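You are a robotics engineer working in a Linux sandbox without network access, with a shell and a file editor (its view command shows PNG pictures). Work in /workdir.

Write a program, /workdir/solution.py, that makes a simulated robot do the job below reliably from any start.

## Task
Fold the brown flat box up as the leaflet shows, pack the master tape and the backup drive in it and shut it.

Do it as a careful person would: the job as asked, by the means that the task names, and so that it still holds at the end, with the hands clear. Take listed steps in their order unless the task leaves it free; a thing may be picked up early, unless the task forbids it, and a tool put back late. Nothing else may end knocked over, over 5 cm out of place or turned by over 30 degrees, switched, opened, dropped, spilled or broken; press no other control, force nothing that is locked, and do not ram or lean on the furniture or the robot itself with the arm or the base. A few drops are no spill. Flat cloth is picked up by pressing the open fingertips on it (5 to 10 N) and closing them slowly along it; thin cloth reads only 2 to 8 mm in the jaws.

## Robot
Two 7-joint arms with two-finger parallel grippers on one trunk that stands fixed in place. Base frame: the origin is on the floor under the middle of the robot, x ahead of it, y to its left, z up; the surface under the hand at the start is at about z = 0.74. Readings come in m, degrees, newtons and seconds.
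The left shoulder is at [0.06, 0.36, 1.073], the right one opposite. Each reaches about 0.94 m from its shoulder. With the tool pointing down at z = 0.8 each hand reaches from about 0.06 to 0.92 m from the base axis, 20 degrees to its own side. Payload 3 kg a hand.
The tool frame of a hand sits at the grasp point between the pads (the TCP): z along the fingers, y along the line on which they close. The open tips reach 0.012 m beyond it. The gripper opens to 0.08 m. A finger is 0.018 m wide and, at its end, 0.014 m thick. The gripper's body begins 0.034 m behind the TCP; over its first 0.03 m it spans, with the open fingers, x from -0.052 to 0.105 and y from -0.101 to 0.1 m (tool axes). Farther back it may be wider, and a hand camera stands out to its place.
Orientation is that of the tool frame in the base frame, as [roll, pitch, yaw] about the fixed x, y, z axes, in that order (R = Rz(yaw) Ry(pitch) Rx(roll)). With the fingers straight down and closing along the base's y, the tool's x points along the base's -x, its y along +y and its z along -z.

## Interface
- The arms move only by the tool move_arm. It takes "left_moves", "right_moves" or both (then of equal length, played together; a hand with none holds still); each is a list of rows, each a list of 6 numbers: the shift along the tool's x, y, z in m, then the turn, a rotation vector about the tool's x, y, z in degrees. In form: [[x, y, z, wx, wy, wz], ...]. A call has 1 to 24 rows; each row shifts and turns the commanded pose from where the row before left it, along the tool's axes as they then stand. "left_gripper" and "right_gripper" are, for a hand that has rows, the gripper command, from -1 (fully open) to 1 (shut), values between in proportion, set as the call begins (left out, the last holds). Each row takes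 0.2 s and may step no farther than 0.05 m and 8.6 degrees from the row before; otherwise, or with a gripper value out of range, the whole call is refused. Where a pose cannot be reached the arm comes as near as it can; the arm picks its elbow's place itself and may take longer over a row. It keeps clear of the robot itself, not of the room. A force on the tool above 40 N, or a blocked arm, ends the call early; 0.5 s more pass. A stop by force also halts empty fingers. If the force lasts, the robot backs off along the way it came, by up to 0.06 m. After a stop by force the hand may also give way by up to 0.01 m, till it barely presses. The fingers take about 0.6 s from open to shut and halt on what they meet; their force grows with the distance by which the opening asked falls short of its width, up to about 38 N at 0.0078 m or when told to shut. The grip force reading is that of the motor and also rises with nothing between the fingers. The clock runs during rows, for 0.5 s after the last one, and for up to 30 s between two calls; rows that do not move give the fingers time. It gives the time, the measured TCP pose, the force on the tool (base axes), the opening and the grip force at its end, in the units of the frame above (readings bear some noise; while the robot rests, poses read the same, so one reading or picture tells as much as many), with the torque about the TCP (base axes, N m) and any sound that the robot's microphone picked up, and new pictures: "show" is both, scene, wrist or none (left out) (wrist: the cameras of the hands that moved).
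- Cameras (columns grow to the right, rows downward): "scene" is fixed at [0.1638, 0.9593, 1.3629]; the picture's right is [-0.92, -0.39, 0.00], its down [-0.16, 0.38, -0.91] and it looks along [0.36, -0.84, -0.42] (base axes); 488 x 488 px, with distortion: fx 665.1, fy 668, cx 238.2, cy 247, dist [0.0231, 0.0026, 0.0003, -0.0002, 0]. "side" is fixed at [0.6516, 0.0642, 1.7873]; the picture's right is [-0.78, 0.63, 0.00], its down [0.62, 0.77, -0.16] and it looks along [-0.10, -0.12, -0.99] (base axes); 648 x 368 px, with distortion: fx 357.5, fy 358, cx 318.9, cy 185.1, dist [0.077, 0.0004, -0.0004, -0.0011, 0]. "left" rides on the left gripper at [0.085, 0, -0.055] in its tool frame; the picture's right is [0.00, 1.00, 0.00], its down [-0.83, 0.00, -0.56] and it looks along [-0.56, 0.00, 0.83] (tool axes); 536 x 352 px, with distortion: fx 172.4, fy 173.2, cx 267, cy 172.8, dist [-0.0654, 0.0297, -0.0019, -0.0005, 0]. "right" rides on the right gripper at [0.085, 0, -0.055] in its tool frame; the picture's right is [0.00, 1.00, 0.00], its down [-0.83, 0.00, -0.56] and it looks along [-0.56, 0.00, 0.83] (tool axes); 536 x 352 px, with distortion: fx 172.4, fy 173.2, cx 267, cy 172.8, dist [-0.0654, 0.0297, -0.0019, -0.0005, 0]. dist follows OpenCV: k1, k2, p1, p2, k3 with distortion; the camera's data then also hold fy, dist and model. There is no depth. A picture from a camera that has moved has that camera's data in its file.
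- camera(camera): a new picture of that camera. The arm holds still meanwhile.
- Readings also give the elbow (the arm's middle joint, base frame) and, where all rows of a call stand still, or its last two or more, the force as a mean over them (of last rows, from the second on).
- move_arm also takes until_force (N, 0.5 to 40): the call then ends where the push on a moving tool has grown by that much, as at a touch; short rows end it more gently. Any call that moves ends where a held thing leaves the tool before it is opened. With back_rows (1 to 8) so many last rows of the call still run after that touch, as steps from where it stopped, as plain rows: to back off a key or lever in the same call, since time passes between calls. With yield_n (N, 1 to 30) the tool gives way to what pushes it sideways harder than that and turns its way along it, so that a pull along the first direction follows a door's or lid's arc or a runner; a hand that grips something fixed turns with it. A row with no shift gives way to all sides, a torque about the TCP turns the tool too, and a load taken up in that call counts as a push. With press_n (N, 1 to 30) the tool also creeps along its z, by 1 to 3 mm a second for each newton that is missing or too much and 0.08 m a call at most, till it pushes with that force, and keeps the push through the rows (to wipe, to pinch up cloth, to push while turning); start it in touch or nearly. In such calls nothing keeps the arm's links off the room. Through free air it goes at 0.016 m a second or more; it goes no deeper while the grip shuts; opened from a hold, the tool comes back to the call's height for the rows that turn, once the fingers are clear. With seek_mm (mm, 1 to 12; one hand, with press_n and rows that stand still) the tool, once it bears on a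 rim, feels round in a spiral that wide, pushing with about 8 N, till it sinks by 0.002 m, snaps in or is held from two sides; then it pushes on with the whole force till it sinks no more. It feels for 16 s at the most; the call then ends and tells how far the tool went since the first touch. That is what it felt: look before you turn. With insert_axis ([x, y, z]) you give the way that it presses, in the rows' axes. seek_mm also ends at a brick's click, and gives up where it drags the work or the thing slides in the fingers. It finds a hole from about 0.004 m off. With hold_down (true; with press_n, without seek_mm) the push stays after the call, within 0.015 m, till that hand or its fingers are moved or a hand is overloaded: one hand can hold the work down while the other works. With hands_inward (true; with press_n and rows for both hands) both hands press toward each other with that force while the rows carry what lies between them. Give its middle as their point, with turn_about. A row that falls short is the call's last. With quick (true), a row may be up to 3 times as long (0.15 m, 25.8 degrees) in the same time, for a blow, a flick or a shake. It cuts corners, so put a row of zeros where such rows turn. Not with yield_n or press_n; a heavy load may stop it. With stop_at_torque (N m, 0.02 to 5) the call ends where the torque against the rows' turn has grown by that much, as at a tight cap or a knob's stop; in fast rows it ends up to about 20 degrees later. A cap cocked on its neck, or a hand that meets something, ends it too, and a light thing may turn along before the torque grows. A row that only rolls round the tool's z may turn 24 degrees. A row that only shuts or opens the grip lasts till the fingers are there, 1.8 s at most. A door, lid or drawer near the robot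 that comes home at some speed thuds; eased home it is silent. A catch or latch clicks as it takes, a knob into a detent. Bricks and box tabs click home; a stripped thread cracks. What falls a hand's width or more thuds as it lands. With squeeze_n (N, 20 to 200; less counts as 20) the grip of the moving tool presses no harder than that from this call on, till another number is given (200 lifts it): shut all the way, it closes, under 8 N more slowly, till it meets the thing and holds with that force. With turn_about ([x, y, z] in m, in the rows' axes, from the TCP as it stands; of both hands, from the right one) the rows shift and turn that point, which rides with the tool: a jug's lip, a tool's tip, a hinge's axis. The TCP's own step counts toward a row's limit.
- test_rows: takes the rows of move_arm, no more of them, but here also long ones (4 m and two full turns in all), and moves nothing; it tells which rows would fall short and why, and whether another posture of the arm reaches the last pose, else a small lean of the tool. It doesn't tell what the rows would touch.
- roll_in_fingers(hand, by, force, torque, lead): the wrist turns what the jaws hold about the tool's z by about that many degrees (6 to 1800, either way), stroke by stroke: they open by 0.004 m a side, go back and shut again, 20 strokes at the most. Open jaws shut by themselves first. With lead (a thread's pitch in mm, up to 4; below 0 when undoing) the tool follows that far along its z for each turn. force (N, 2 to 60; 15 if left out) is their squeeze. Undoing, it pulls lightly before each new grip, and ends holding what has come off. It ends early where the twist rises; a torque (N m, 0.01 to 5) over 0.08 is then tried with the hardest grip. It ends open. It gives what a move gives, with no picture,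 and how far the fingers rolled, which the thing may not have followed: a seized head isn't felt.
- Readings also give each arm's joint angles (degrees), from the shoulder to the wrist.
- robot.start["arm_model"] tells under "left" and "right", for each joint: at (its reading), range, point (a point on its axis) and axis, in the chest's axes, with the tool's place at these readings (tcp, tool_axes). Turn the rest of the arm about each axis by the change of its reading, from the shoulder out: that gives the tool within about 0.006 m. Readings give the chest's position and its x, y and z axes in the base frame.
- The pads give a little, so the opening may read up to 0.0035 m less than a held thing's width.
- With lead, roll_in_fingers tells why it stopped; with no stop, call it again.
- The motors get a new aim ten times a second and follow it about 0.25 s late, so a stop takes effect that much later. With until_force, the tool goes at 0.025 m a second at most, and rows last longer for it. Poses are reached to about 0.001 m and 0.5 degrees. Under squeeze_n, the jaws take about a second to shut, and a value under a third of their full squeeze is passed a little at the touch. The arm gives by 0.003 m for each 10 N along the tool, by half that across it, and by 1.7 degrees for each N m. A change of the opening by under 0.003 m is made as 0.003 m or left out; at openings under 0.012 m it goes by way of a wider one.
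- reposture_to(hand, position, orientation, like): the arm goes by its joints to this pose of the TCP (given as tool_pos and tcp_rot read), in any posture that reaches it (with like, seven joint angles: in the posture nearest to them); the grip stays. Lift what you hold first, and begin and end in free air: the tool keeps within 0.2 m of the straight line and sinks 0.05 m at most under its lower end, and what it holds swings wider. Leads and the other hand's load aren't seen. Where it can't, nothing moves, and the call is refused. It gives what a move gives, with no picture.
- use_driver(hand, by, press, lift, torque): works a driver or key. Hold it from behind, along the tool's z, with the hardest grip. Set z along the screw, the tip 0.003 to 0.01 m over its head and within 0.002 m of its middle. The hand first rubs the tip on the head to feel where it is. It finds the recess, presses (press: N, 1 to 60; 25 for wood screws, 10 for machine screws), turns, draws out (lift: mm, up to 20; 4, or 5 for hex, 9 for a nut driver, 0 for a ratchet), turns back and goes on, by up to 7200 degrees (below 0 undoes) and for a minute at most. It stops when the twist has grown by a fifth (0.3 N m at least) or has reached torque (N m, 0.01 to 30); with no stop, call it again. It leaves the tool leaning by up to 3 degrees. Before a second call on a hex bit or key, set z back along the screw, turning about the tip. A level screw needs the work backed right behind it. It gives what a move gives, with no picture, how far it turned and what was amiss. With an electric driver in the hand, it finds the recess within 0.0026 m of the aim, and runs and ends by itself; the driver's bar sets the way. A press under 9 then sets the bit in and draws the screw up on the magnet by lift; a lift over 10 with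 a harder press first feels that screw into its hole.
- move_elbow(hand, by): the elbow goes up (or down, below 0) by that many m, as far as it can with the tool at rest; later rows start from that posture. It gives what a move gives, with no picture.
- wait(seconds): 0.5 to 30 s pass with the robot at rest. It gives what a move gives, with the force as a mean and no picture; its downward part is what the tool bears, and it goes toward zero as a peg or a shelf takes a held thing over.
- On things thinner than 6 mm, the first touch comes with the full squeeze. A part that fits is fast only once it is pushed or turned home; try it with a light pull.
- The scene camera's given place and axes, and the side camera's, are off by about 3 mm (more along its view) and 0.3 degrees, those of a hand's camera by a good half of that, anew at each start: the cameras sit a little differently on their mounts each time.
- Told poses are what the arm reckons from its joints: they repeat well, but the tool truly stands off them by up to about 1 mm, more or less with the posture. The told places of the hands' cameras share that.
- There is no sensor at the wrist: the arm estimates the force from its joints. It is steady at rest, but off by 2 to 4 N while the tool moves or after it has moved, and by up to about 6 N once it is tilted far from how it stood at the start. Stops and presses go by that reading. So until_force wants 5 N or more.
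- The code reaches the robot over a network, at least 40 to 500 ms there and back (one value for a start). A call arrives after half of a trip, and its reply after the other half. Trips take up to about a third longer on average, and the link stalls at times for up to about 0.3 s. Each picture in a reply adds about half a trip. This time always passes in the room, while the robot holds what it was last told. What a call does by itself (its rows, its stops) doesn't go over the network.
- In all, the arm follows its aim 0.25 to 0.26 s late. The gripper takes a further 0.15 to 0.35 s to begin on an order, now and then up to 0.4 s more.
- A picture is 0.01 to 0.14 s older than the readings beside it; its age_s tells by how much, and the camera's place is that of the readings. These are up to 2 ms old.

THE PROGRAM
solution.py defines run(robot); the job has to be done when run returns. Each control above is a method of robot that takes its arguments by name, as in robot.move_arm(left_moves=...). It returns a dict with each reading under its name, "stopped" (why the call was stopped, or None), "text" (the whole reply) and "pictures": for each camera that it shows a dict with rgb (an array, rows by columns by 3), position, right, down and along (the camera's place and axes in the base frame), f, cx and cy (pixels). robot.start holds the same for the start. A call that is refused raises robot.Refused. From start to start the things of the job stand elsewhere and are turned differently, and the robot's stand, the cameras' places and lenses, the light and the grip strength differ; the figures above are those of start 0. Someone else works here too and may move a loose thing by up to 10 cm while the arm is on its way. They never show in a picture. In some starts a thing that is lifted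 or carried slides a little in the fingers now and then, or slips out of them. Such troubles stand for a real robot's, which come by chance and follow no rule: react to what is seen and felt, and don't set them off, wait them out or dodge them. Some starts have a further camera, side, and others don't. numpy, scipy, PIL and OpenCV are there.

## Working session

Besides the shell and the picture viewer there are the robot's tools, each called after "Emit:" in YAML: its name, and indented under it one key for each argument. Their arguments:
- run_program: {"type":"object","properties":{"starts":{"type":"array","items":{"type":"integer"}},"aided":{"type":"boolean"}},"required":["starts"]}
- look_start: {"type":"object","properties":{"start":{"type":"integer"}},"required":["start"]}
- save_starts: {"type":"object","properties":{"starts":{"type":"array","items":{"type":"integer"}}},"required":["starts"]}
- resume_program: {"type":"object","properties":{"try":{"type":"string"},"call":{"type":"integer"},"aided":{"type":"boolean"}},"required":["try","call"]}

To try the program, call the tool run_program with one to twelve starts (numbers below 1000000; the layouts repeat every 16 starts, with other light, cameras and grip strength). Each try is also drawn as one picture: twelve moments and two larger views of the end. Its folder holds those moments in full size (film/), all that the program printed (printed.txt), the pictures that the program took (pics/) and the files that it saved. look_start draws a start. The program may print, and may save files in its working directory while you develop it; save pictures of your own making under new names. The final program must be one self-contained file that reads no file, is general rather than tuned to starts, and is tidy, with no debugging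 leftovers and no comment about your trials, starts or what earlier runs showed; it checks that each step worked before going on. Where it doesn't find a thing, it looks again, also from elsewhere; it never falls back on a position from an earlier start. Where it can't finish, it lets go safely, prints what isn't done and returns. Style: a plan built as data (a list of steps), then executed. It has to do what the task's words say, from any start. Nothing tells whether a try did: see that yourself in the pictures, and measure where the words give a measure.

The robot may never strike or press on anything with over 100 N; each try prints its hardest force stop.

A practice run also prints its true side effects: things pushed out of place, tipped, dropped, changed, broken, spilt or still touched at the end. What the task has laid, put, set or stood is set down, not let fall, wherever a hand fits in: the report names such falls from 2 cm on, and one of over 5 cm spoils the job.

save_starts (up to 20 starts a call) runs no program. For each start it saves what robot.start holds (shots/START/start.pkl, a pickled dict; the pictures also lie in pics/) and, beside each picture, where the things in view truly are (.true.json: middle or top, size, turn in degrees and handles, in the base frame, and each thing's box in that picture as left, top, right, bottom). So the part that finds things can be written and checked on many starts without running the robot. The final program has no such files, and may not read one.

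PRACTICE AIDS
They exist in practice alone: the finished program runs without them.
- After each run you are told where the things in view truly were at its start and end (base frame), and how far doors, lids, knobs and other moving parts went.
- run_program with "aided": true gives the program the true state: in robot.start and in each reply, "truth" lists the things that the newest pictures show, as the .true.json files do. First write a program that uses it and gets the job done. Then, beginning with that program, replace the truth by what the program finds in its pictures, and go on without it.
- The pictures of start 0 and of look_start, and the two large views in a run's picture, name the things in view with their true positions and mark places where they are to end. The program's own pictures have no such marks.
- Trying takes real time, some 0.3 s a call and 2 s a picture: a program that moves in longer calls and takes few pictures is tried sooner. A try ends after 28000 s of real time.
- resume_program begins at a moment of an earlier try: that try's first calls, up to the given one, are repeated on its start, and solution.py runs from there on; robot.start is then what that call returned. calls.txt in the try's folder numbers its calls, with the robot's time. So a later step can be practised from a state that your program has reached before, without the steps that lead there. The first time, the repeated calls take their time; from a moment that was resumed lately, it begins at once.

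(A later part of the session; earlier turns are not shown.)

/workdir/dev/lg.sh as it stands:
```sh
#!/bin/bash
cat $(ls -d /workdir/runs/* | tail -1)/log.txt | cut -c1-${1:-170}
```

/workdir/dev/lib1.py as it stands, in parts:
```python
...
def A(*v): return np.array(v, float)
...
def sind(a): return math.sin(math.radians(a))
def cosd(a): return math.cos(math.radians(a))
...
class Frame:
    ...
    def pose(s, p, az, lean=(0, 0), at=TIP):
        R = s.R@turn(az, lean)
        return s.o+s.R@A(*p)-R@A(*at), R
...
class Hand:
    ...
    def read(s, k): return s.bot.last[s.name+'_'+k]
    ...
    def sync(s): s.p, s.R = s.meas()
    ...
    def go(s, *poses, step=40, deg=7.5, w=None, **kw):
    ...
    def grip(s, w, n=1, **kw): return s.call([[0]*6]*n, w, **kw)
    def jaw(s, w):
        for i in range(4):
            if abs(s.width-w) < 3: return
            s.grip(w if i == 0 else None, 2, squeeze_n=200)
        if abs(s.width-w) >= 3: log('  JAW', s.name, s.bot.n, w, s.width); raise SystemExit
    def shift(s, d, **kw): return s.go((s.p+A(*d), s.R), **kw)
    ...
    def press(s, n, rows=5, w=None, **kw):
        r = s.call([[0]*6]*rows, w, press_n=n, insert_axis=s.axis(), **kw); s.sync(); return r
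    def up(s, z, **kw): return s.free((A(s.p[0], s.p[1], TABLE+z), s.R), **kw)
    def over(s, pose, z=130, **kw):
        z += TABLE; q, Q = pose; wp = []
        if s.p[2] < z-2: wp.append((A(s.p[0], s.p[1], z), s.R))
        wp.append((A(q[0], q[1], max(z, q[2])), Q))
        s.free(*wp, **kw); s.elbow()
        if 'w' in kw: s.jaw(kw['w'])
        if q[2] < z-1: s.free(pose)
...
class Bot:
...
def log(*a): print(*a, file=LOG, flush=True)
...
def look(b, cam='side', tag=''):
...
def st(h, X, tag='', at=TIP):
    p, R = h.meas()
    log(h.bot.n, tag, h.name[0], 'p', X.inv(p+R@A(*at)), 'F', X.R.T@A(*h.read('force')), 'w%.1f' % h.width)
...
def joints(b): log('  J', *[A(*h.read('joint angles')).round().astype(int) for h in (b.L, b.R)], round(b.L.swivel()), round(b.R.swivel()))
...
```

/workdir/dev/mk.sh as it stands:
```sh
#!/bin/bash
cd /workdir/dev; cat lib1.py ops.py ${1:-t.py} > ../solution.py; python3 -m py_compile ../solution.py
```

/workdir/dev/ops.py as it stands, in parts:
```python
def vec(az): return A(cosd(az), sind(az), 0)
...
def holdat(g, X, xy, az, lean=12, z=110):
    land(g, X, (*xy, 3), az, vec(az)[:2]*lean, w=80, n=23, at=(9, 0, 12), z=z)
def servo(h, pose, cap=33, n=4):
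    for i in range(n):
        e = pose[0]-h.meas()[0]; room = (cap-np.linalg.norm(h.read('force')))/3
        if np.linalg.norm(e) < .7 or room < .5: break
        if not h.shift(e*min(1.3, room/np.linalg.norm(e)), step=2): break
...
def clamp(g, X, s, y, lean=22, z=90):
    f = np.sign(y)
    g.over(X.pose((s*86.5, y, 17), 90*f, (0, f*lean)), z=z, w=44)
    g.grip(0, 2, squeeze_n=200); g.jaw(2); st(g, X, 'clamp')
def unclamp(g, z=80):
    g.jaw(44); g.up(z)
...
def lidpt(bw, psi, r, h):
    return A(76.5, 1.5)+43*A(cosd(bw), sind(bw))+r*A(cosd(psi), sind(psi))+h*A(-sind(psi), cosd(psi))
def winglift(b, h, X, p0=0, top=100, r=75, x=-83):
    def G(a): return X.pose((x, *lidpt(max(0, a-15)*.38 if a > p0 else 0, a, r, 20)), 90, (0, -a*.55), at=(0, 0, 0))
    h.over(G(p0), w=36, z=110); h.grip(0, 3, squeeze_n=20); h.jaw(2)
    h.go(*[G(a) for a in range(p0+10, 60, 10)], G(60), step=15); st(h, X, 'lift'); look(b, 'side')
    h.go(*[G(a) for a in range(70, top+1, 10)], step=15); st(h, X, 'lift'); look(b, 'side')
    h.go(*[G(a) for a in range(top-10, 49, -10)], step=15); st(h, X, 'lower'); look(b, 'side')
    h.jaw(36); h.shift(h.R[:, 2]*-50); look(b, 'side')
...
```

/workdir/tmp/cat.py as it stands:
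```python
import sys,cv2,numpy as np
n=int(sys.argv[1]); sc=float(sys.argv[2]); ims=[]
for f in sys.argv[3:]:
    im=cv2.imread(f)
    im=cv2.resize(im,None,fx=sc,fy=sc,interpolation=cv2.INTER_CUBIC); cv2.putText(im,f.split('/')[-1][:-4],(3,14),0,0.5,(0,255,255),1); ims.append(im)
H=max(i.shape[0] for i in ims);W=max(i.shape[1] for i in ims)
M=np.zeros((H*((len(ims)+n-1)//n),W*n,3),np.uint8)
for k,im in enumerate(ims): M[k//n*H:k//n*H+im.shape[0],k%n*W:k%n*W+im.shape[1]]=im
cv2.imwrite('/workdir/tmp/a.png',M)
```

Emit:
resume_program:
  try: "046_start0"
  call: 441
  aided: true

```text
start 0: the program ran to its end; ended at 638 s after 26 calls; force stops 1, the hardest at 40 N; side effects: masters box flap is still touched; masters box right side is still touched; masters box lid is still touched; picture: runs/047_start0/film.png
truly, at the start (base frame, m): brown flat box middle [0.578, -0.058, 0.741], turned -84.0 degrees; master tape middle [0.588, 0.163, 0.748], turned -59.0 degrees; brown flat box inside top [0.58, -0.058, 0.743], turned -84.0 degrees; backup drive middle [0.759, 0.183, 0.749], turned 74.0 degrees; brown strip knob middle [0.618, 0.326, 0.749], turned -80.0 degrees; orange fader cap middle [0.618, 0.378, 0.748], turned -105.0 degrees; yellow key cap middle [0.678, 0.326, 0.747], turned -78.0 degrees; purple strip knob middle [0.558, 0.378, 0.749], turned -110.0 degrees; white strip knob middle [0.678, 0.378, 0.749], turned -65.0 degrees; red key cap middle [0.618, 0.43, 0.747], turned -78.0 degrees; brown strip knob middle [0.558, 0.43, 0.749], turned -125.0 degrees; green strip knob middle [0.678, 0.43, 0.749], turned -45.0 degrees; brown flat box right side middle [0.59, -0.166, 0.741], turned to 0.0 degrees (shut 90.0, open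 0.0); brown flat box right back ear middle [0.687, -0.154, 0.741], turned to 0.0 degrees (shut 90.0, open 0.0); brown flat box right front ear middle [0.49, -0.177, 0.741], turned to -0.0 degrees (shut 90.0, open 0.0); brown flat box back wall middle [0.676, -0.047, 0.741], turned to -0.0 degrees (shut 90.0, open 0.0)
truly, at the end (base frame, m): brown flat box middle [0.404, -0.028, 0.742], turned -90.0 degrees; master tape middle [0.588, 0.163, 0.748], turned -59.0 degrees; brown flat box inside top [0.406, -0.028, 0.744], turned -90.0 degrees; backup drive middle [0.759, 0.183, 0.749], turned 74.0 degrees; brown flat box lid middle [0.555, -0.028, 0.806], turned to 63.8 degrees (shut 90.0, open 0.0); brown flat box right side middle [0.405, -0.115, 0.764], turned to 89.6 degrees (shut 90.0, open 0.0); brown flat box left lid wing middle [0.542, 0.057, 0.815], turned to 78.4 degrees (shut 90.0, open 0.0); brown flat box lid flap middle [0.577, -0.028, 0.855], turned to 172.0 degrees (shut 90.0, open 0.0); brown flat box back wall middle [0.502, -0.028, 0.741], turned to 0.5 degrees (shut 90.0, open 0.0); brown flat box inner wall middle [0.335, -0.029, 0.765], turned to 94.8 degrees (shut 90.0, open 0.0); brown flat box front wall middle [0.327, -0.029, 0.765], turned to 89.3 degrees (shut 90.0, open 0.0); brown flat box wall top middle [0.331, -0.029, 0.786], turned to 84.2 degrees (shut 90.0, open 0.0); brown flat box left back ear middle [0.482, 0.035, 0.763], turned to 79.5 degrees (shut 90.0, open 0.0); brown flat box right lid wing middle [0.543, -0.113, 0.815], turned to 78.4 degrees (shut 90.0, open 0.0); brown flat box right back ear middle [0.48, -0.09, 0.763], turned to 84.9 degrees (shut 90.0, open 0.0); brown flat box left side middle [0.404, 0.059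, 0.764], turned to 88.7 degrees (shut 90.0, open 0.0)
truly, parts that move: brown flat box right side turns from 90 (shut) to 0 (open) degrees: 0 at the start, 0 to 91.5 on the way, 89.6 at the end; brown flat box right back ear turns from 90 (shut) to 0 (open) degrees: 0 at the start, 0 to 85.1 on the way, 84.9 at the end; brown flat box right front ear turns from 90 (shut) to 0 (open) degrees: -0 at the start, -0 to -0 on the way, -0 at the end; brown flat box back wall turns from 90 (shut) to 0 (open) degrees: -0 at the start, -0.1 to 27.5 on the way, 0.5 at the end; brown flat box left back ear turns from 90 (shut) to 0 (open) degrees: 79.1 at the start, 79.1 to 80.9 on the way, 79.5 at the end; brown flat box lid turns from 90 (shut) to 0 (open) degrees: 0.1 at the start, 0 to 64.5 on the way, 63.8 at the end; brown flat box left lid wing turns from 90 (shut) to 0 (open) degrees: 78.4 at the start, 78.3 to 89.7 on the way, 78.4 at the end; brown flat box right lid wing turns from 90 (shut) to 0 (open) degrees: 78.5 at the start, 78.4 to 78.5 on the way, 78.4 at the end
```

```bash
/workdir/dev/lg.sh 220
```

```text
LOOK 1  box 411 -29 y-90 t0 IW=94 FW=90 WT=86 LF=84 RS=91 LID=16 LW=78 RW=78 RBE=84 LS=90 LBE=80
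6 clamp r p [ 86.1 -40.3  16.8] F [-1.  -0.2 -2.6] w2.4
11 lift l p [-87.  146.9  79.5] F [-2.2  6.4 -0.9] w2.8
LOOK 12  box 406 -28 y-88 t2 LW=88 RS=92 LID=36 IW=95 FW=89 WT=84 LBE=80 LF=84 RBE=85 BW=15 LS=90 RW=78
13 lift l p [-86.3  93.3  88.2] F [-1.   7.   1.1] w2.8
LOOK 14  box 406 -28 y-88 t0 LW=89 RS=91 LBE=81 LID=64 IW=95 FW=89 WT=84 LF=84 LS=89 BW=28 RBE=85 RW=78
15 lower l p [-82.2 155.2  71. ] F [ 2.9 -4.6  0.5] w2.8
LOOK 16  box 413 -29 y-90 t1 LW=90 RS=90 LID=42 IW=95 FW=89 WT=84 LBE=80 LF=84 RBE=85 BW=10 LS=89 RW=78
LOOK 19  box 411 -29 y-90 t0 RS=90 LW=78 IW=95 FW=89 WT=84 LBE=80 RBE=85 LID=25 LF=84 BW=6 LS=89 RW=78
== lifted 19
LOOK 20  box 411 -29 y-90 t0 RS=90 LW=78 IW=95 FW=89 WT=84 LBE=80 RBE=85 LID=25 LF=84 BW=6 LS=89 RW=78
  STOP left 23 stopped in row 6 (left hand): the force on the tool passed its limit at 40 N (the readings are from after the stop); the commanded pose is now the mea
23 bw l p [-31.3 202.5  38.6] F [0.3 0.6 1.5] w10.1
LOOK 24  box 405 -29 y-89 t0 RS=90 LID=33 LF=143 LW=78 IW=95 FW=89 WT=84 RBE=85 RW=78 BW=7 LBE=80 LS=89
LOOK 26  box 404 -28 y-90 t1 LID=64 RS=90 LW=78 LF=172 IW=95 FW=89 WT=84 LBE=80 RW=78 RBE=85 LS=89
```

```bash
cd /workdir/dev; python3 - <<'E'
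s=open('ops.py').read()
i=s.index('def winglift')
s=s[:i]+'''def winglift(b, h, X, p0=0, top=122, r=70, x=-83):
    def G(a): return X.pose((x, *lidpt(max(0, a-15)*.36 if a > p0 else 0, a, r, 20)), 90, (0, -a*.49), at=(0, 0, 0))
    h.over(G(p0), w=36, z=110); h.grip(0, 3, squeeze_n=20); h.jaw(2)
    h.go(*[G(a) for a in np.linspace(p0, top, 11)[1:]], step=15); st(h, X, 'lift'); look(b, 'side')
    h.go(*[G(a) for a in np.linspace(top, 50, 8)[1:]], step=15); st(h, X, 'lower'); look(b, 'side')
    h.jaw(36); h.shift(h.R[:, 2]*-50); look(b, 'side')
def backwall(b, h, X, x=-30, y0=250):
    def P(y, z): return X.pose((x, y, z), 90, (0, 28), at=(-9, 0, 12))
    h.over(P(y0, 16), w=0, z=170)
    for y, z in ((200, 16), (150, 22), (120, 30), (100, 33), (85, 33), (75, 33)):
        ok = h.go(P(y, z), step=12 if y > 120 else 5); st(h, X, 'bw', C); look(b, 'side')
        if not ok: break
    h.go(P(140, 29), step=10); look(b, 'side')
'''
open('ops.py','w').write(s)
E
cat > t.py <<'E'
def run(robot):
    b = Bot(robot); L, R = b.L, b.R
    X = look(b, 'side')
    unclamp(R); clamp(R, X, 1, -35, lean=30)
    winglift(b, L, X, 16, x=-85); log('== lifted', b.n)
    X = look(b, 'side'); backwall(b, L, X)
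E
./mk.sh
```

```text
(no output)
```

Emit:
resume_program:
  try: "046_start0"
  call: 441
  aided: true

```text
start 0: the program ran to its end; ended at 634 s after 21 calls; force stops 0; side effects: masters box right side is still touched; picture: runs/048_start0/film.png
truly, at the start (base frame, m): brown flat box middle [0.578, -0.058, 0.741], turned -84.0 degrees; master tape middle [0.588, 0.163, 0.748], turned -59.0 degrees; brown flat box inside top [0.58, -0.058, 0.743], turned -84.0 degrees; backup drive middle [0.759, 0.183, 0.749], turned 74.0 degrees; brown strip knob middle [0.618, 0.326, 0.749], turned -80.0 degrees; orange fader cap middle [0.618, 0.378, 0.748], turned -105.0 degrees; yellow key cap middle [0.678, 0.326, 0.747], turned -78.0 degrees; purple strip knob middle [0.558, 0.378, 0.749], turned -110.0 degrees; white strip knob middle [0.678, 0.378, 0.749], turned -65.0 degrees; red key cap middle [0.618, 0.43, 0.747], turned -78.0 degrees; brown strip knob middle [0.558, 0.43, 0.749], turned -125.0 degrees; green strip knob middle [0.678, 0.43, 0.749], turned -45.0 degrees; brown flat box right side middle [0.59, -0.166, 0.741], turned to 0.0 degrees (shut 90.0, open 0.0); brown flat box right back ear middle [0.687, -0.154, 0.741], turned to 0.0 degrees (shut 90.0, open 0.0); brown flat box right front ear middle [0.49, -0.177, 0.741], turned to -0.0 degrees (shut 90.0, open 0.0); brown flat box back wall middle [0.676, -0.047, 0.741], turned to -0.0 degrees (shut 90.0, open 0.0)
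truly, at the end (base frame, m): brown flat box middle [0.411, -0.029, 0.742], turned -90.0 degrees; master tape middle [0.588, 0.163, 0.748], turned -59.0 degrees; brown flat box inside top [0.412, -0.029, 0.743], turned -90.0 degrees; backup drive middle [0.759, 0.183, 0.749], turned 74.0 degrees; brown flat box right side middle [0.41, -0.116, 0.763], turned to 89.7 degrees (shut 90.0, open 0.0); brown flat box right front ear middle [0.337, -0.088, 0.763], turned to 89.5 degrees (shut 90.0, open 0.0); brown flat box lid flap middle [0.627, -0.03, 0.857], turned to 83.8 degrees (shut 90.0, open 0.0); brown flat box inner wall middle [0.341, -0.029, 0.764], turned to 94.8 degrees (shut 90.0, open 0.0); brown flat box front wall middle [0.334, -0.029, 0.763], turned to 89.3 degrees (shut 90.0, open 0.0); brown flat box wall top middle [0.337, -0.029, 0.785], turned to 84.2 degrees (shut 90.0, open 0.0); brown flat box lid middle [0.583, -0.03, 0.795], turned to 33.9 degrees (shut 90.0, open 0.0); brown flat box left lid wing middle [0.575, 0.056, 0.809], turned to 78.4 degrees (shut 90.0, open 0.0); brown flat box right back ear middle [0.486, -0.092, 0.763], turned to 84.9 degrees (shut 90.0, open 0.0); brown flat box right lid wing middle [0.575, -0.115, 0.809], turned to 78.5 degrees (shut 90.0, open 0.0); brown flat box back wall middle [0.509, -0.029, 0.745], turned to 7.7 degrees (shut 90.0, open 0.0); brown flat box left side middle [0.411, 0.058, 0.763], turned to 88.7 degrees (shut 90.0, open 0.0)
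truly, parts that move: brown flat box right side turns from 90 (shut) to 0 (open) degrees: 0 at the start, 0 to 90.9 on the way, 89.7 at the end; brown flat box right back ear turns from 90 (shut) to 0 (open) degrees: 0 at the start, 0 to 84.9 on the way, 84.9 at the end; brown flat box right front ear turns from 90 (shut) to 0 (open) degrees: -0 at the start, -0 to 89.6 on the way, 89.5 at the end; brown flat box back wall turns from 90 (shut) to 0 (open) degrees: -0 at the start, -0.1 to 25.9 on the way, 7.7 at the end; brown flat box inner wall turns from 90 (shut) to 0 (open) degrees: 94.5 at the start, 94.5 to 94.8 on the way, 94.8 at the end; brown flat box front wall turns from 90 (shut) to 0 (open) degrees: 89.7 at the start, 89.3 to 89.7 on the way, 89.3 at the end; brown flat box wall top turns from 90 (shut) to 0 (open) degrees: 86.2 at the start, 84.2 to 86.2 on the way, 84.2 at the end; brown flat box lid flap turns from 90 (shut) to 0 (open) degrees: 83.8 at the start, 83.8 to 83.8 on the way, 83.8 at the end
```

```bash
/workdir/dev/lg.sh 220
```

```text
LOOK 1  box 411 -29 y-90 t0 RFE=90 IW=94 FW=90 WT=86 LF=84 RS=91 LID=16 LW=78 RW=78 RBE=84 LS=90
6 clamp r p [ 86.3 -35.4  16.2] F [-0.9 -1.3 -2. ] w2.4
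10 lift l p [-88.   72.5  74. ] F [-5.8 11.   5.3] w2.8
LOOK 11  box 402 -29 y-87 t0 LW=88 RS=90 RFE=90 LBE=81 LID=80 IW=95 FW=89 WT=84 LS=89 BW=26 LF=84 RBE=85
12 lower l p [-81.6 150.4  66.6] F [ 3.3 -5.2  1. ] w2.8
LOOK 13  box 413 -29 y-90 t1 LW=90 RS=90 RFE=90 LID=43 LBE=80 IW=95 FW=89 WT=84 LF=84 BW=10 RBE=85 LS=89
LOOK 16  box 411 -29 y-90 t0 RS=90 RFE=90 LW=78 IW=95 FW=89 WT=84 LBE=80 LID=34 RBE=85 LF=84 BW=8 LS=89
== lifted 16
LOOK 17  box 411 -29 y-90 t0 RS=90 RFE=90 LW=78 IW=95 FW=89 WT=84 LBE=80 LID=34 RBE=85 LF=84 BW=8 LS=89
  OFF left 19 1.7 0.5 2.7
  SHORT left 20 25 ['stops so far: 1, the hardest at 40 N']
every row is in reach
  J [  19   83   30   26  -16   98 -149] [ -48   68   69  156 -130   74  119] -149 67
```

```bash
cd /workdir/dev; cat >> ops.py <<'E'
def slide(g, X, Y):
    g.sync(); M = Y.R@X.R.T
    g.go((Y.o+M@(g.p-X.o), M@g.R), step=10, deg=3)
E
cat > t.py <<'E'
def run(robot):
    b = Bot(robot); L, R = b.L, b.R
    X = look(b, 'side'); L.up(220)
    slide(R, X, Frame(411, -20, -72)); joints(b)
    X = look(b, 'side'); backwall(b, L, X, y0=245)
E
./mk.sh
```

```text
(no output)
```

Emit:
resume_program:
  try: "048_start0"
  call: 457
  aided: true

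```text
start 0: the program ran to its end; ended at 647 s after 20 calls; force stops 0; side effects: masters box lid is still touched; masters box right side is still touched; picture: runs/049_start0/film.png
truly, at the start (base frame, m): brown flat box middle [0.578, -0.058, 0.741], turned -84.0 degrees; master tape middle [0.588, 0.163, 0.748], turned -59.0 degrees; brown flat box inside top [0.58, -0.058, 0.743], turned -84.0 degrees; backup drive middle [0.759, 0.183, 0.749], turned 74.0 degrees; brown strip knob middle [0.618, 0.326, 0.749], turned -80.0 degrees; orange fader cap middle [0.618, 0.378, 0.748], turned -105.0 degrees; yellow key cap middle [0.678, 0.326, 0.747], turned -78.0 degrees; purple strip knob middle [0.558, 0.378, 0.749], turned -110.0 degrees; white strip knob middle [0.678, 0.378, 0.749], turned -65.0 degrees; red key cap middle [0.618, 0.43, 0.747], turned -78.0 degrees; brown strip knob middle [0.558, 0.43, 0.749], turned -125.0 degrees; green strip knob middle [0.678, 0.43, 0.749], turned -45.0 degrees; brown flat box right side middle [0.59, -0.166, 0.741], turned to 0.0 degrees (shut 90.0, open 0.0); brown flat box right back ear middle [0.687, -0.154, 0.741], turned to 0.0 degrees (shut 90.0, open 0.0); brown flat box right front ear middle [0.49, -0.177, 0.741], turned to -0.0 degrees (shut 90.0, open 0.0); brown flat box back wall middle [0.676, -0.047, 0.741], turned to -0.0 degrees (shut 90.0, open 0.0)
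truly, at the end (base frame, m): brown flat box middle [0.411, -0.02, 0.742], turned -72.0 degrees; master tape middle [0.588, 0.163, 0.748], turned -59.0 degrees; brown flat box inside top [0.413, -0.02, 0.744], turned -72.0 degrees; backup drive middle [0.759, 0.183, 0.749], turned 74.0 degrees; brown flat box right side middle [0.437, -0.103, 0.764], turned to 90.3 degrees (shut 90.0, open 0.0); brown flat box right front ear middle [0.359, -0.099, 0.763], turned to 89.6 degrees (shut 90.0, open 0.0); brown flat box lid middle [0.532, 0.019, 0.831], turned to 55.1 degrees (shut 90.0, open 0.0); brown flat box back wall middle [0.502, 0.009, 0.752], turned to 25.0 degrees (shut 90.0, open 0.0); brown flat box left back ear middle [0.465, 0.063, 0.765], turned to 80.2 degrees (shut 90.0, open 0.0); brown flat box inner wall middle [0.345, -0.042, 0.764], turned to 95.5 degrees (shut 90.0, open 0.0); brown flat box left lid wing middle [0.492, 0.098, 0.837], turned to 68.4 degrees (shut 90.0, open 0.0); brown flat box front wall middle [0.338, -0.044, 0.764], turned to 89.4 degrees (shut 90.0, open 0.0); brown flat box wall top middle [0.341, -0.043, 0.785], turned to 83.5 degrees (shut 90.0, open 0.0); brown flat box right back ear middle [0.502, -0.056, 0.764], turned to 85.0 degrees (shut 90.0, open 0.0); brown flat box lid flap middle [0.528, 0.017, 0.906], turned to 83.8 degrees (shut 90.0, open 0.0); brown flat box right lid wing middle [0.545, -0.069, 0.837], turned to 72.2 degrees (shut 90.0, open 0.0)
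truly, parts that move: brown flat box right side turns from 90 (shut) to 0 (open) degrees: 0 at the start, 0 to 90.9 on the way, 90.3 at the end; brown flat box right back ear turns from 90 (shut) to 0 (open) degrees: 0 at the start, 0 to 86.8 on the way, 85 at the end; brown flat box right front ear turns from 90 (shut) to 0 (open) degrees: -0 at the start, -0 to 89.6 on the way, 89.6 at the end; brown flat box back wall turns from 90 (shut) to 0 (open) degrees: -0 at the start, -0.1 to 44.5 on the way, 25 at the end; brown flat box inner wall turns from 90 (shut) to 0 (open) degrees: 94.5 at the start, 94.5 to 95.5 on the way, 95.5 at the end; brown flat box front wall turns from 90 (shut) to 0 (open) degrees: 89.7 at the start, 89.3 to 89.7 on the way, 89.4 at the end; brown flat box wall top turns from 90 (shut) to 0 (open) degrees: 86.2 at the start, 83.5 to 86.2 on the way, 83.5 at the end; brown flat box lid flap turns from 90 (shut) to 0 (open) degrees: 83.8 at the start, 83.8 to 83.8 on the way, 83.8 at the end
```

```bash
/workdir/dev/lg.sh 220
```

```text
LOOK 1  box 411 -29 y-90 t0 RS=90 RFE=90 LW=78 IW=95 FW=89 WT=84 LBE=80 LID=34 RBE=85 LF=84 BW=8 LS=89
  J [ -37   20   71  131  -62   35 -100] [ -53   69   66  153 -136   60   98] 19 67
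LOOK 4  box 411 -20 y-72 t0 RS=90 RFE=90 IW=95 FW=89 WT=84 RBE=85 LF=84 LW=78 BW=8 LID=34 LS=89 LBE=80
7 bw l p [-30.4 200.2  15.8] F [-0.5  2.1  0.4] w0.0
LOOK 8  box 411 -21 y-72 t0 RS=90 RFE=90 LID=42 IW=95 FW=89 WT=84 LW=78 LF=84 RBE=85 BW=10 LBE=80 RW=78
9 bw l p [-30.7 150.7  22.2] F [-0.4  3.1 -0.6] w0.0
LOOK 10  box 410 -20 y-72 t1 RS=90 RFE=90 LID=60 BW=15 IW=95 LW=78 FW=89 LBE=80 WT=84 RBE=85 LF=84 RW=78
11 bw l p [-29.9 120.3  30.1] F [-0.4  3.2 -0.3] w0.0
LOOK 12  box 410 -20 y-72 t1 RS=90 RFE=90 BW=22 LID=72 LBE=80 LW=78 IW=95 FW=89 WT=84 RBE=85 RW=78 LF=84
13 bw l p [-30.6 104.3  35.2] F [-3.3  8.7  1.2] w0.0
LOOK 14  box 406 -21 y-71 t0 RS=90 RFE=90 BW=31 LBE=82 LID=79 LW=78 IW=96 FW=89 WT=84 RBE=85 RW=78 LF=84
15 bw l p [-32.5  95.4  38.8] F [-8.1 21.  11. ] w0.0
LOOK 16  box 402 -22 y-69 t0 RS=90 RFE=90 BW=38 LBE=84 LID=77 IW=96 LW=76 FW=89 WT=84 RBE=86 RW=76 LS=89
17 bw l p [-33.   88.9  42.4] F [-9.7 25.4 17.1] w0.0
LOOK 18  box 400 -24 y-69 t0 RS=91 RFE=90 BW=44 LBE=85 LID=73 IW=96 LW=74 FW=89 WT=84 RBE=87 RW=74 LS=89
LOOK 20  box 411 -20 y-72 t0 RS=90 RFE=90 LID=55 BW=25 LBE=80 IW=96 LW=68 FW=89 WT=84 RBE=85 LF=84 RW=72
```

```bash
cd /workdir; for r in 043 044 045; do echo == $r; sed -n '/^def run/,$p' runs/${r}_start0/solution.py; done; cut -c1-150 runs/045_start0/log.txt | head -50; python3 tmp/cat.py 3 0.75 $(ls runs/049_start0/pics/*.png | tail -6)
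```

```text
== 043
def run(robot):
    b = Bot(robot); L, R = b.L, b.R
    X = look(b, 'right'); aside(R, X, -60); aside(L, X); L.over(X.pose((-100, 100, 110), 90), z=110)
    clamp(L, X, -1, 42); X = Frame(470, -50, -90); L.go(X.pose((-86.5, 42, 17), 90, (0, 22)), step=10, deg=2); unclamp(L); X = look(b, 'left')
    aside(L, X, 150); L.over(X.pose((-90, 180, 110), -90)); log('== moved', b.n)
    X = pry_until(b, L, 'LW', (-116, 180), 180, -90, last=((0, 8, 3),)); L.over(X.pose((-160, 180, 100), -90), z=100)
    R.over(X.pose((90, 170, 110), -90))
    X = pry_until(b, R, 'RW', (116, 175), 0, -90, last=((0, 8, 3),)); log('== pried', b.n)
    R.over(X.pose((70, 150, 130), -90)); R.over(X.pose((50, 170, 130), 0))
    holdat(R, X, (50, 190), 0); overfold(b, L, R, X, (-82.3, 185), 180, -90, L=33.7, away=X.pose((80, 150, 130), 0), end=170); X = look(b, 'left'); log('== LW', b.n)
    R.over(X.pose((130, 170, 110), -90), z=110); L.over(X.pose((-100, 190, 110), 180), z=110)
    holdat(L, X, (-50, 190), 180); overfold(b, R, L, X, (82.3, 175), 0, -90, L=33.7, away=X.pose((-100, 200, 110), 180), end=170); X = look(b, 'right'); log('== RW', b.n)
    R.over(X.pose((130, 60, 110), -90), z=110); L.over(X.pose((-20, 260, 110), 180), z=110)
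    X = pry_until(b, L, 'LF', (-20, 296.5), 90, 180, last=((0, 8, 3),)); log('== pried', b.n)
    L.over(X.pose((-20, 320, 110), 180), z=110)
    holdat(R, X, (0, 135), -90); overfold(b, L, R, X, (-20, 262.5), 90, 180, L=34, away=X.pose((100, 0, 110), -90), end=174); X = look(b, 'left'); log('== LF', b.n)
== 044
def run(robot):
    b = Bot(robot); L, R = b.L, b.R
    X = look(b, 'left'); L.over(X.pose((-120, 130, 130), 90), z=130)
    clamp(L, X, -1, 42); X = Frame(410, -30, -90); L.go(X.pose((-86.5, 42, 17), 90, (0, 22)), step=10, deg=2); unclamp(L); X = look(b, 'left')
    L.over(X.pose((-20, 300, 110), 180), z=110)
    holdat(R, X, (0, 125), -90); overfold(b, L, X, (-20, 262.5), 90, 180, L=34, end=164); R.over(X.pose((45, -60, 110), 0)); X = look(b, 'left'); log('== LF', b.n)
== 045
def run(robot):
    b = Bot(robot); L, R = b.L, b.R
    X = look(b, 'left')
    L.over(X.pose((-50, 280, 110), 180), z=110); joints(b)
    holdat(R, X, (0, 105), -90); overfold(b, L, X, (-48, 262.5), 90, 180, L=34, end=164, lean=6); R.over(X.pose((45, -60, 110), 0)); X = look(b, 'left'); log('== LF', b.n)
LOOK 1  box 410 -29 y-90 t0 LBE=79 LS=91 RBE=84 RW=78 WT=88 IW=91 LW=78 FW=89 RS=91 LF=20
  J [ -9  58  52  82 -48  63 -38] [-47  40  68 131 -54  47  57] 42 37
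  ELB right 4 33 -> 46 0.0 [ 0.1  0.3 -0.3]
9 land r p [ -0.9 105.2   2.9] F [ 6.8 -5.5 23.7] w79.8
  STOP left 13 stopped in row 7 (left hand): the force on the tool passed its limit at 40 N (the readings are from after the stop); the commanded pose
13 push l p [-47.7 231.   27. ] F [-0.  -1.6  4.5] w2.4
LOOK 14  box 413 -28 y-90 t0 LF=136 LW=78 LBE=79 RBE=84 RW=78 RS=91 LS=91 IW=91 WT=88 FW=89
18 servo l p [-48.4 224.4  12.8] F [-0.7  3.2  2.7] w0.0
LOOK 19  box 413 -28 y-90 t0 LF=164 LW=78 RBE=84 LBE=79 RW=78 RS=91 LS=91 IW=91 WT=88 FW=89
LOOK 24  box 415 -27 y-90 t0 LF=72 WT=88 IW=91 FW=89 LW=78 RS=91 RW=78 RBE=84 LS=91 LBE=79
== LF 24
```

View /workdir/tmp/a.png

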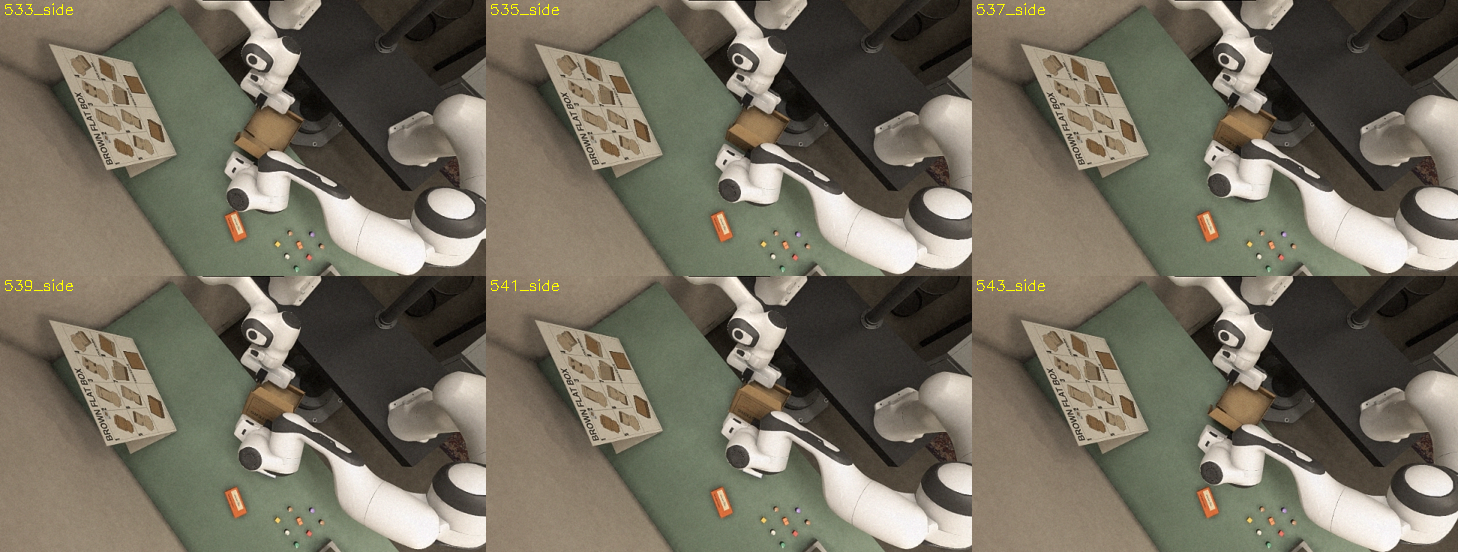

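```bash
cd /workdir/dev; cat >> ops.py <<'E'
def crease(b, h, X, hinge, out, L=43, end=165, press=0):
    d = vec(out)
    def P(r, z, lean=15): return X.pose(A(*hinge, z)+d*r, out, d[:2]*lean, C)
    def arc(t):
        rho = np.interp(t, (100, 125), (L-9, L-7))
        return P(rho*cosd(t)+1.5*sind(t), 1.5+rho*sind(t)-1.5*cosd(t), np.interp(t, (100, 160), (15, 2)))
    h.over(P(L+6, 7), w=0, z=60)
    h.go(P(L-3, 7), P(.73*L, .68*L-8), *[arc(t) for t in range(50, 141, 15)], arc(150), arc(end), step=7); st(h, X, 'push', C); look(b, h.name)
    if press: h.press(press, 10)
    else: servo(h, arc(end))
    st(h, X, 'end', C); look(b, h.name)
    h.go(*[arc(t) for t in (150, 135, 120, 105, 90, 75)], P(18, L+14), step=8)
E
cat > t.py <<'E'
def run(robot):
    b = Bot(robot); L, R = b.L, b.R
    X = look(b, 'left')
    L.over(X.pose((-130, 190, 110), 180), z=110)
    holdat(R, X, (55, 190), 0); crease(b, L, X, (-82.3, 190), 180, L=33.7, press=27); R.over(X.pose((120, 185, 70), 0), z=70); X = look(b, 'left'); log('== LW', b.n)
    holdat(L, X, (-55, 190), 180, z=70); crease(b, R, X, (82.3, 185), 0, L=33.7, press=27); L.up(70); X = look(b, 'right'); log('== RW', b.n)
    R.over(X.pose((100, 60, 110), -90), z=110); L.over(X.pose((-40, 280, 110), 90), z=110); joints(b)
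    holdat(R, X, (0, 130), -90); crease(b, L, X, (-40, 262.5), 90, L=34, press=14); R.over(X.pose((86, -35, 110), -90)); X = look(b, 'left'); log('== LF', b.n)
E
./mk.sh
```

```text
(no output)
```

Emit:
resume_program:
  try: "046_start0"
  call: 428
  aided: true

```text
start 0: the program ran to its end; ended at 664 s after 54 calls; force stops 0; side effects: none; picture: runs/050_start0/film.png
truly, at the start (base frame, m): brown flat box middle [0.578, -0.058, 0.741], turned -84.0 degrees; master tape middle [0.588, 0.163, 0.748], turned -59.0 degrees; brown flat box inside top [0.58, -0.058, 0.743], turned -84.0 degrees; backup drive middle [0.759, 0.183, 0.749], turned 74.0 degrees; brown strip knob middle [0.618, 0.326, 0.749], turned -80.0 degrees; orange fader cap middle [0.618, 0.378, 0.748], turned -105.0 degrees; yellow key cap middle [0.678, 0.326, 0.747], turned -78.0 degrees; purple strip knob middle [0.558, 0.378, 0.749], turned -110.0 degrees; white strip knob middle [0.678, 0.378, 0.749], turned -65.0 degrees; red key cap middle [0.618, 0.43, 0.747], turned -78.0 degrees; brown strip knob middle [0.558, 0.43, 0.749], turned -125.0 degrees; green strip knob middle [0.678, 0.43, 0.749], turned -45.0 degrees; brown flat box right side middle [0.59, -0.166, 0.741], turned to 0.0 degrees (shut 90.0, open 0.0); brown flat box right back ear middle [0.687, -0.154, 0.741], turned to 0.0 degrees (shut 90.0, open 0.0); brown flat box right front ear middle [0.49, -0.177, 0.741], turned to -0.0 degrees (shut 90.0, open 0.0); brown flat box back wall middle [0.676, -0.047, 0.741], turned to -0.0 degrees (shut 90.0, open 0.0)
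truly, at the end (base frame, m): brown flat box middle [0.41, -0.029, 0.741], turned -90.0 degrees; master tape middle [0.588, 0.163, 0.748], turned -59.0 degrees; brown flat box inside top [0.411, -0.029, 0.743], turned -90.0 degrees; backup drive middle [0.759, 0.183, 0.749], turned 74.0 degrees; brown flat box lid flap middle [0.67, -0.029, 0.759], turned to 97.7 degrees (shut 90.0, open 0.0); brown flat box right side middle [0.41, -0.116, 0.763], turned to 90.9 degrees (shut 90.0, open 0.0); brown flat box left lid wing middle [0.604, 0.051, 0.758], turned to 96.3 degrees (shut 90.0, open 0.0); brown flat box lid middle [0.601, -0.029, 0.742], turned to 0.1 degrees (shut 90.0, open 0.0); brown flat box wall top middle [0.336, -0.03, 0.785], turned to 87.6 degrees (shut 90.0, open 0.0); brown flat box inner wall middle [0.34, -0.03, 0.764], turned to 91.4 degrees (shut 90.0, open 0.0); brown flat box front wall middle [0.333, -0.03, 0.763], turned to 89.3 degrees (shut 90.0, open 0.0); brown flat box right back ear middle [0.486, -0.091, 0.763], turned to 84.3 degrees (shut 90.0, open 0.0); brown flat box right lid wing middle [0.604, -0.109, 0.758], turned to 96.7 degrees (shut 90.0, open 0.0); brown flat box back wall middle [0.508, -0.029, 0.742], turned to -0.2 degrees (shut 90.0, open 0.0); brown flat box left side middle [0.41, 0.057, 0.763], turned to 90.7 degrees (shut 90.0, open 0.0); brown flat box left back ear middle [0.487, 0.033, 0.763], turned to 79.1 degrees (shut 90.0, open 0.0)
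truly, parts that move: brown flat box right side turns from 90 (shut) to 0 (open) degrees: 0 at the start, 0 to 90.9 on the way, 90.9 at the end; brown flat box right back ear turns from 90 (shut) to 0 (open) degrees: 0 at the start, 0 to 84.3 on the way, 84.3 at the end; brown flat box right front ear turns from 90 (shut) to 0 (open) degrees: -0 at the start, -0 to -0 on the way, -0 at the end; brown flat box back wall turns from 90 (shut) to 0 (open) degrees: -0 at the start, -0.2 to -0 on the way, -0.2 at the end; brown flat box left back ear turns from 90 (shut) to 0 (open) degrees: 79.1 at the start, 79.1 to 79.1 on the way, 79.1 at the end; brown flat box lid turns from 90 (shut) to 0 (open) degrees: 0.1 at the start, 0 to 0.2 on the way, 0.1 at the end; brown flat box left lid wing turns from 90 (shut) to 0 (open) degrees: 78.4 at the start, 78.4 to 172 on the way, 96.3 at the end; brown flat box right lid wing turns from 90 (shut) to 0 (open) degrees: 78.5 at the start, 78.5 to 172 on the way, 96.7 at the end
```

```bash
/workdir/dev/lg.sh 220
```

```text
LOOK 1  box 410 -29 y-90 t0 LF=91 WT=88 IW=91 FW=89 LW=78 RS=91 RBE=84 RW=78 LS=91 LBE=79
8 land r p [ 55.4 189.3   2.9] F [ 4.7 -5.6 21.2] w79.8
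11 push l p [-57.5 189.4  12.3] F [-2.4 -0.1  5.4] w0.0
LOOK 12  box 410 -29 y-90 t0 LW=159 RW=78 LF=91 LBE=79 RBE=84 LS=91 RS=91 IW=91 WT=88 FW=89
13 end l p [-55.5 189.4   5.8] F [-6.6 -5.1 26.7] w0.0
LOOK 14  box 410 -29 y-90 t0 LW=172 RW=78 LF=91 LBE=79 RBE=84 LS=91 RS=91 IW=91 WT=88 FW=89
LOOK 17  box 410 -29 y-90 t0 LW=96 RW=78 LBE=79 LF=91 RBE=84 LS=91 RS=91 IW=91
== LW 17
24 land l p [-54.5 190.3   2.2] F [-5.7 -5.6 21.4] w79.8
28 push r p [ 57.9 185.1  10.9] F [ 2.6 -0.5  2.7] w0.0
LOOK 29  box 410 -29 y-90 t0 RW=162 LW=96 LF=91 RBE=84 LBE=79 RS=91 LS=91 IW=91 WT=88 FW=89
30 end r p [ 56.8 185.    6.4] F [ 6.  -6.9 26.7] w0.0
LOOK 31  box 410 -29 y-90 t0 RW=172 LW=96 LF=91 RBE=84 LBE=79 RS=91 LS=91 IW=91 WT=88 FW=89
LOOK 34  box 410 -29 y-90 t0 RW=97 LW=96 LF=91 RBE=84 LBE=79 RS=91 LS=91 IW=91 WT=88 FW=89
== RW 34
  J [ -11   64   60   80  -57   68 -125] [-49  40  75 139 -59  47  70] 51 38
43 land r p [  0.8 130.8   3. ] F [ 6.3 -4.6 22.5] w80.1
  OFF left 46 2.2 0.4 2.3
47 push l p [-39.4 242.9  19.5] F [-1.1  2.2  2.8] w0.0
LOOK 48  box 410 -29 y-90 t0 LF=139 LW=96 RBE=84 LBE=79 RW=97 RS=91 LS=91 IW=91 WT=88 FW=89
49 end l p [-40.1 240.8   5.4] F [-2.7 -3.8 13.7] w0.0
LOOK 50  box 410 -29 y-90 t0 LF=172 LW=96 RBE=84 LBE=79 RW=97 RS=91 LS=91 IW=91 WT=88 FW=89
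LOOK 54  box 410 -29 y-90 t0 LF=98 RS=91 LW=96 WT=88 IW=91 FW=89 RBE=84 RW=97 LS=91 LBE=79
== LF 54
```

```bash
cd /workdir/dev; python3 - <<'E'
s=open('ops.py').read()
i=s.index('def backwall'); j=s.index('def slide')
s=s[:i]+'''def backwall(b, h, X, x=0, y0=250):
    def P(y, z): return X.pose((x, y, z), 90, (0, 24), at=C)
    def arc(t): return P(74.5+43*cosd(t), 43*sind(t)-7.5) if t < 66 else P(76.5+34*cosd(t)+1.5*sind(t), 1.5+34*sind(t)-1.5*cosd(t))
    h.over(P(y0, 12), w=0, z=170)
    h.go(P(130, 9), P(117, 9), step=15); st(h, X, 'bw', C); look(b, 'side')
    for ts in ((30, 40, 50), (60, 70, 80), (90, 100)):
        ok = h.go(*[arc(t) for t in ts], step=5); st(h, X, 'bw', C); look(b, 'side')
        if not ok: break
    h.go(*[arc(t) for t in (85, 70, 55, 40)], P(140, 20), step=8); look(b, 'side')
'''+s[j:]
open('ops.py','w').write(s)
E
cat > t.py <<'E'
def run(robot):
    b = Bot(robot); L, R = b.L, b.R
    X = look(b, 'left')
    clamp(R, X, 1, -35, lean=30)
    slide(R, X, Frame(411, -20, -72)); X = look(b, 'side')
    winglift(b, L, X, 0, x=-80.5); log('== lifted', b.n)
    X = look(b, 'side'); backwall(b, L, X, y0=245)
E
./mk.sh
```

```text
(no output)
```

Emit:
resume_program:
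  try: "050_start0"
  call: 482
  aided: true

```text
start 0: the program ran to its end; ended at 674 s after 8 calls; force stops 1, the hardest at 40 N; side effects: masters box right side is still touched; master tape is still touched; picture: runs/051_start0/film.png
truly, at the start (base frame, m): brown flat box middle [0.578, -0.058, 0.741], turned -84.0 degrees; master tape middle [0.588, 0.163, 0.748], turned -59.0 degrees; brown flat box inside top [0.58, -0.058, 0.743], turned -84.0 degrees; backup drive middle [0.759, 0.183, 0.749], turned 74.0 degrees; brown strip knob middle [0.618, 0.326, 0.749], turned -80.0 degrees; orange fader cap middle [0.618, 0.378, 0.748], turned -105.0 degrees; yellow key cap middle [0.678, 0.326, 0.747], turned -78.0 degrees; purple strip knob middle [0.558, 0.378, 0.749], turned -110.0 degrees; white strip knob middle [0.678, 0.378, 0.749], turned -65.0 degrees; red key cap middle [0.618, 0.43, 0.747], turned -78.0 degrees; brown strip knob middle [0.558, 0.43, 0.749], turned -125.0 degrees; green strip knob middle [0.678, 0.43, 0.749], turned -45.0 degrees; brown flat box right side middle [0.59, -0.166, 0.741], turned to 0.0 degrees (shut 90.0, open 0.0); brown flat box right back ear middle [0.687, -0.154, 0.741], turned to 0.0 degrees (shut 90.0, open 0.0); brown flat box right front ear middle [0.49, -0.177, 0.741], turned to -0.0 degrees (shut 90.0, open 0.0); brown flat box back wall middle [0.676, -0.047, 0.741], turned to -0.0 degrees (shut 90.0, open 0.0)
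truly, at the end (base frame, m): brown flat box middle [0.412, -0.02, 0.743], turned -72.0 degrees; master tape middle [0.586, 0.17, 0.748], turned -63.0 degrees; brown flat box inside top [0.414, -0.019, 0.744], turned -72.0 degrees; backup drive middle [0.759, 0.183, 0.749], turned 74.0 degrees; brown flat box left lid wing middle [0.573, 0.115, 0.759], turned to 96.3 degrees (shut 90.0, open 0.0); brown flat box right side middle [0.438, -0.102, 0.763], turned to 90.8 degrees (shut 90.0, open 0.0); brown flat box lid middle [0.594, 0.038, 0.742], turned to 0.0 degrees (shut 90.0, open 0.0); brown flat box inner wall middle [0.345, -0.041, 0.764], turned to 91.5 degrees (shut 90.0, open 0.0); brown flat box front wall middle [0.339, -0.043, 0.764], turned to 89.3 degrees (shut 90.0, open 0.0); brown flat box wall top middle [0.342, -0.043, 0.785], turned to 87.6 degrees (shut 90.0, open 0.0); brown flat box lid flap middle [0.66, 0.058, 0.759], turned to 97.6 degrees (shut 90.0, open 0.0); brown flat box left back ear middle [0.467, 0.063, 0.765], turned to 79.0 degrees (shut 90.0, open 0.0); brown flat box right back ear middle [0.503, -0.056, 0.763], turned to 84.3 degrees (shut 90.0, open 0.0); brown flat box back wall middle [0.506, 0.01, 0.743], turned to -0.4 degrees (shut 90.0, open 0.0); brown flat box right lid wing middle [0.621, -0.038, 0.758], turned to 96.6 degrees (shut 90.0, open 0.0); brown flat box left side middle [0.386, 0.062, 0.765], turned to 90.7 degrees (shut 90.0, open 0.0)
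truly, parts that move: brown flat box right side turns from 90 (shut) to 0 (open) degrees: 0 at the start, 0 to 90.9 on the way, 90.8 at the end; brown flat box right back ear turns from 90 (shut) to 0 (open) degrees: 0 at the start, 0 to 84.3 on the way, 84.3 at the end; brown flat box right front ear turns from 90 (shut) to 0 (open) degrees: -0 at the start, -0 to -0 on the way, -0 at the end; brown flat box back wall turns from 90 (shut) to 0 (open) degrees: -0 at the start, -0.4 to -0 on the way, -0.4 at the end; brown flat box lid flap turns from 90 (shut) to 0 (open) degrees: 91.2 at the start, 91.2 to 172 on the way, 97.6 at the end; brown flat box wall top turns from 90 (shut) to 0 (open) degrees: 87.8 at the start, 87.6 to 87.8 on the way, 87.6 at the end; brown flat box inner wall turns from 90 (shut) to 0 (open) degrees: 91.3 at the start, 91.3 to 91.5 on the way, 91.5 at the end; brown flat box front wall turns from 90 (shut) to 0 (open) degrees: 89.3 at the start, 89.3 to 89.3 on the way, 89.3 at the end
```

```bash
/workdir/dev/lg.sh 220
```

```text
LOOK 1  box 410 -29 y-90 t0 LF=98 RS=91 LW=96 WT=88 IW=91 FW=89 RBE=84 RW=97 LS=91 LBE=79
4 clamp r p [ 86.  -35.1  16.6] F [-1.2  0.1 -1.1] w2.4
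LOOK 6  box 412 -20 y-72 t1 RS=91 LF=98 IW=92 FW=89 WT=88 RW=97 RBE=84 LW=96 LS=91 LBE=79
  STOP left 8 stopped in row 3 (left hand): the force on the tool passed its limit at 40 N (the readings are from after the stop); the commanded pose is now the mea
```

```bash
cd /workdir; cat tmp/maps.py; ls shots/0 shots/0/pics; python3 - <<'E'
import json
t=json.load(open('/workdir/shots/1/pics/000_scene.true.json')) if 0 else None
import glob
f=sorted(glob.glob('/workdir/shots/1/**/*.true.json',recursive=True)); print(f)
d=json.load(open(f[0])); print(type(d)); 
for t in (d if isinstance(d,list) else d['things'])[:4]: print(t)
E
```

```text
import pickle,cv2,numpy as np,glob,json
def proj(c,P):
    d=P-c['position']; x=d@c['right']/(d@c['along']); y=d@c['down']/(d@c['along']); r2=x*x+y*y; k=c['dist']; g=1+k[0]*r2+k[1]*r2*r2
    return c['cx']+c['f']*(x*g+2*k[2]*x*y+k[3]*(r2+2*x*x)), c['cy']+c['fy']*(y*g+k[2]*(r2+2*y*y)+2*k[3]*x*y)
s=0.0025; ims=[]
for st in range(16):
    S=pickle.load(open(f'shots/{st}/start.pkl','rb')); c=S['pictures']['side']
    X,Y=np.meshgrid(np.arange(1.1,0.15,-s),np.arange(0.45,-0.65,-s),indexing='ij')
    P=np.dstack([X,Y,X*0+0.742])
    x,y=proj(c,P); im=cv2.remap(c['rgb'][:,:,::-1].copy(),x.astype('f4'),y.astype('f4'),cv2.INTER_CUBIC)
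    im=np.clip(im*1.3,0,255).astype('u1')
    for u in range(2,11):
        for v in range(-6,5):
            cv2.circle(im,(int((0.45-v/10)/s),int((1.1-u/10)/s)),3 if (u,v)==(5,0) else 1,(255,0,0),-1)
    cv2.putText(im,str(st),(5,20),0,0.7,(0,255,255),2); ims.append(im)
cv2.imwrite('tmp/a.png',np.vstack([np.hstack(ims[i:i+4]) for i in range(0,16,4)]))
shots/0:
pics
start.pkl

shots/0/pics:
000_left.json
000_left.png
000_left.true.json
000_right.json
000_right.png
000_right.true.json
000_scene.json
000_scene.png
000_scene.true.json
000_side.json
000_side.png
000_side.true.json
['/workdir/shots/1/pics/000_left.true.json', '/workdir/shots/1/pics/000_right.true.json', '/workdir/shots/1/pics/000_scene.true.json', '/workdir/shots/1/pics/000_side.true.json']
<class 'dict'>
{'name': 'brown flat box', 'centre': [0.517, -0.051, 0.741], 'size': [0.173, 0.153, 0.003], 'yaw': -124.0, 'tilt': 0, 'foot_top_z': [0.74, 0.743], 'box': [-147, -114, 108, 122]}
{'name': 'master tape', 'centre': [0.708, 0.113, 0.748], 'size': [0.08, 0.056, 0.017], 'yaw': 129.0, 'tilt': 0, 'foot_top_z': [0.74, 0.757], 'box': [148, 136, 189, 173]}
{'name': 'brown flat box inside', 'top': [0.519, -0.052, 0.743], 'size': [0.146, 0.116], 'yaw': -124.0}
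{'name': 'backup drive', 'centre': [0.48, 0.165, 0.749], 'size': [0.1, 0.05, 0.018], 'yaw': -7.0, 'tilt': 0, 'foot_top_z': [0.74, 0.758], 'box': [126, -17, 178, 71]}
```

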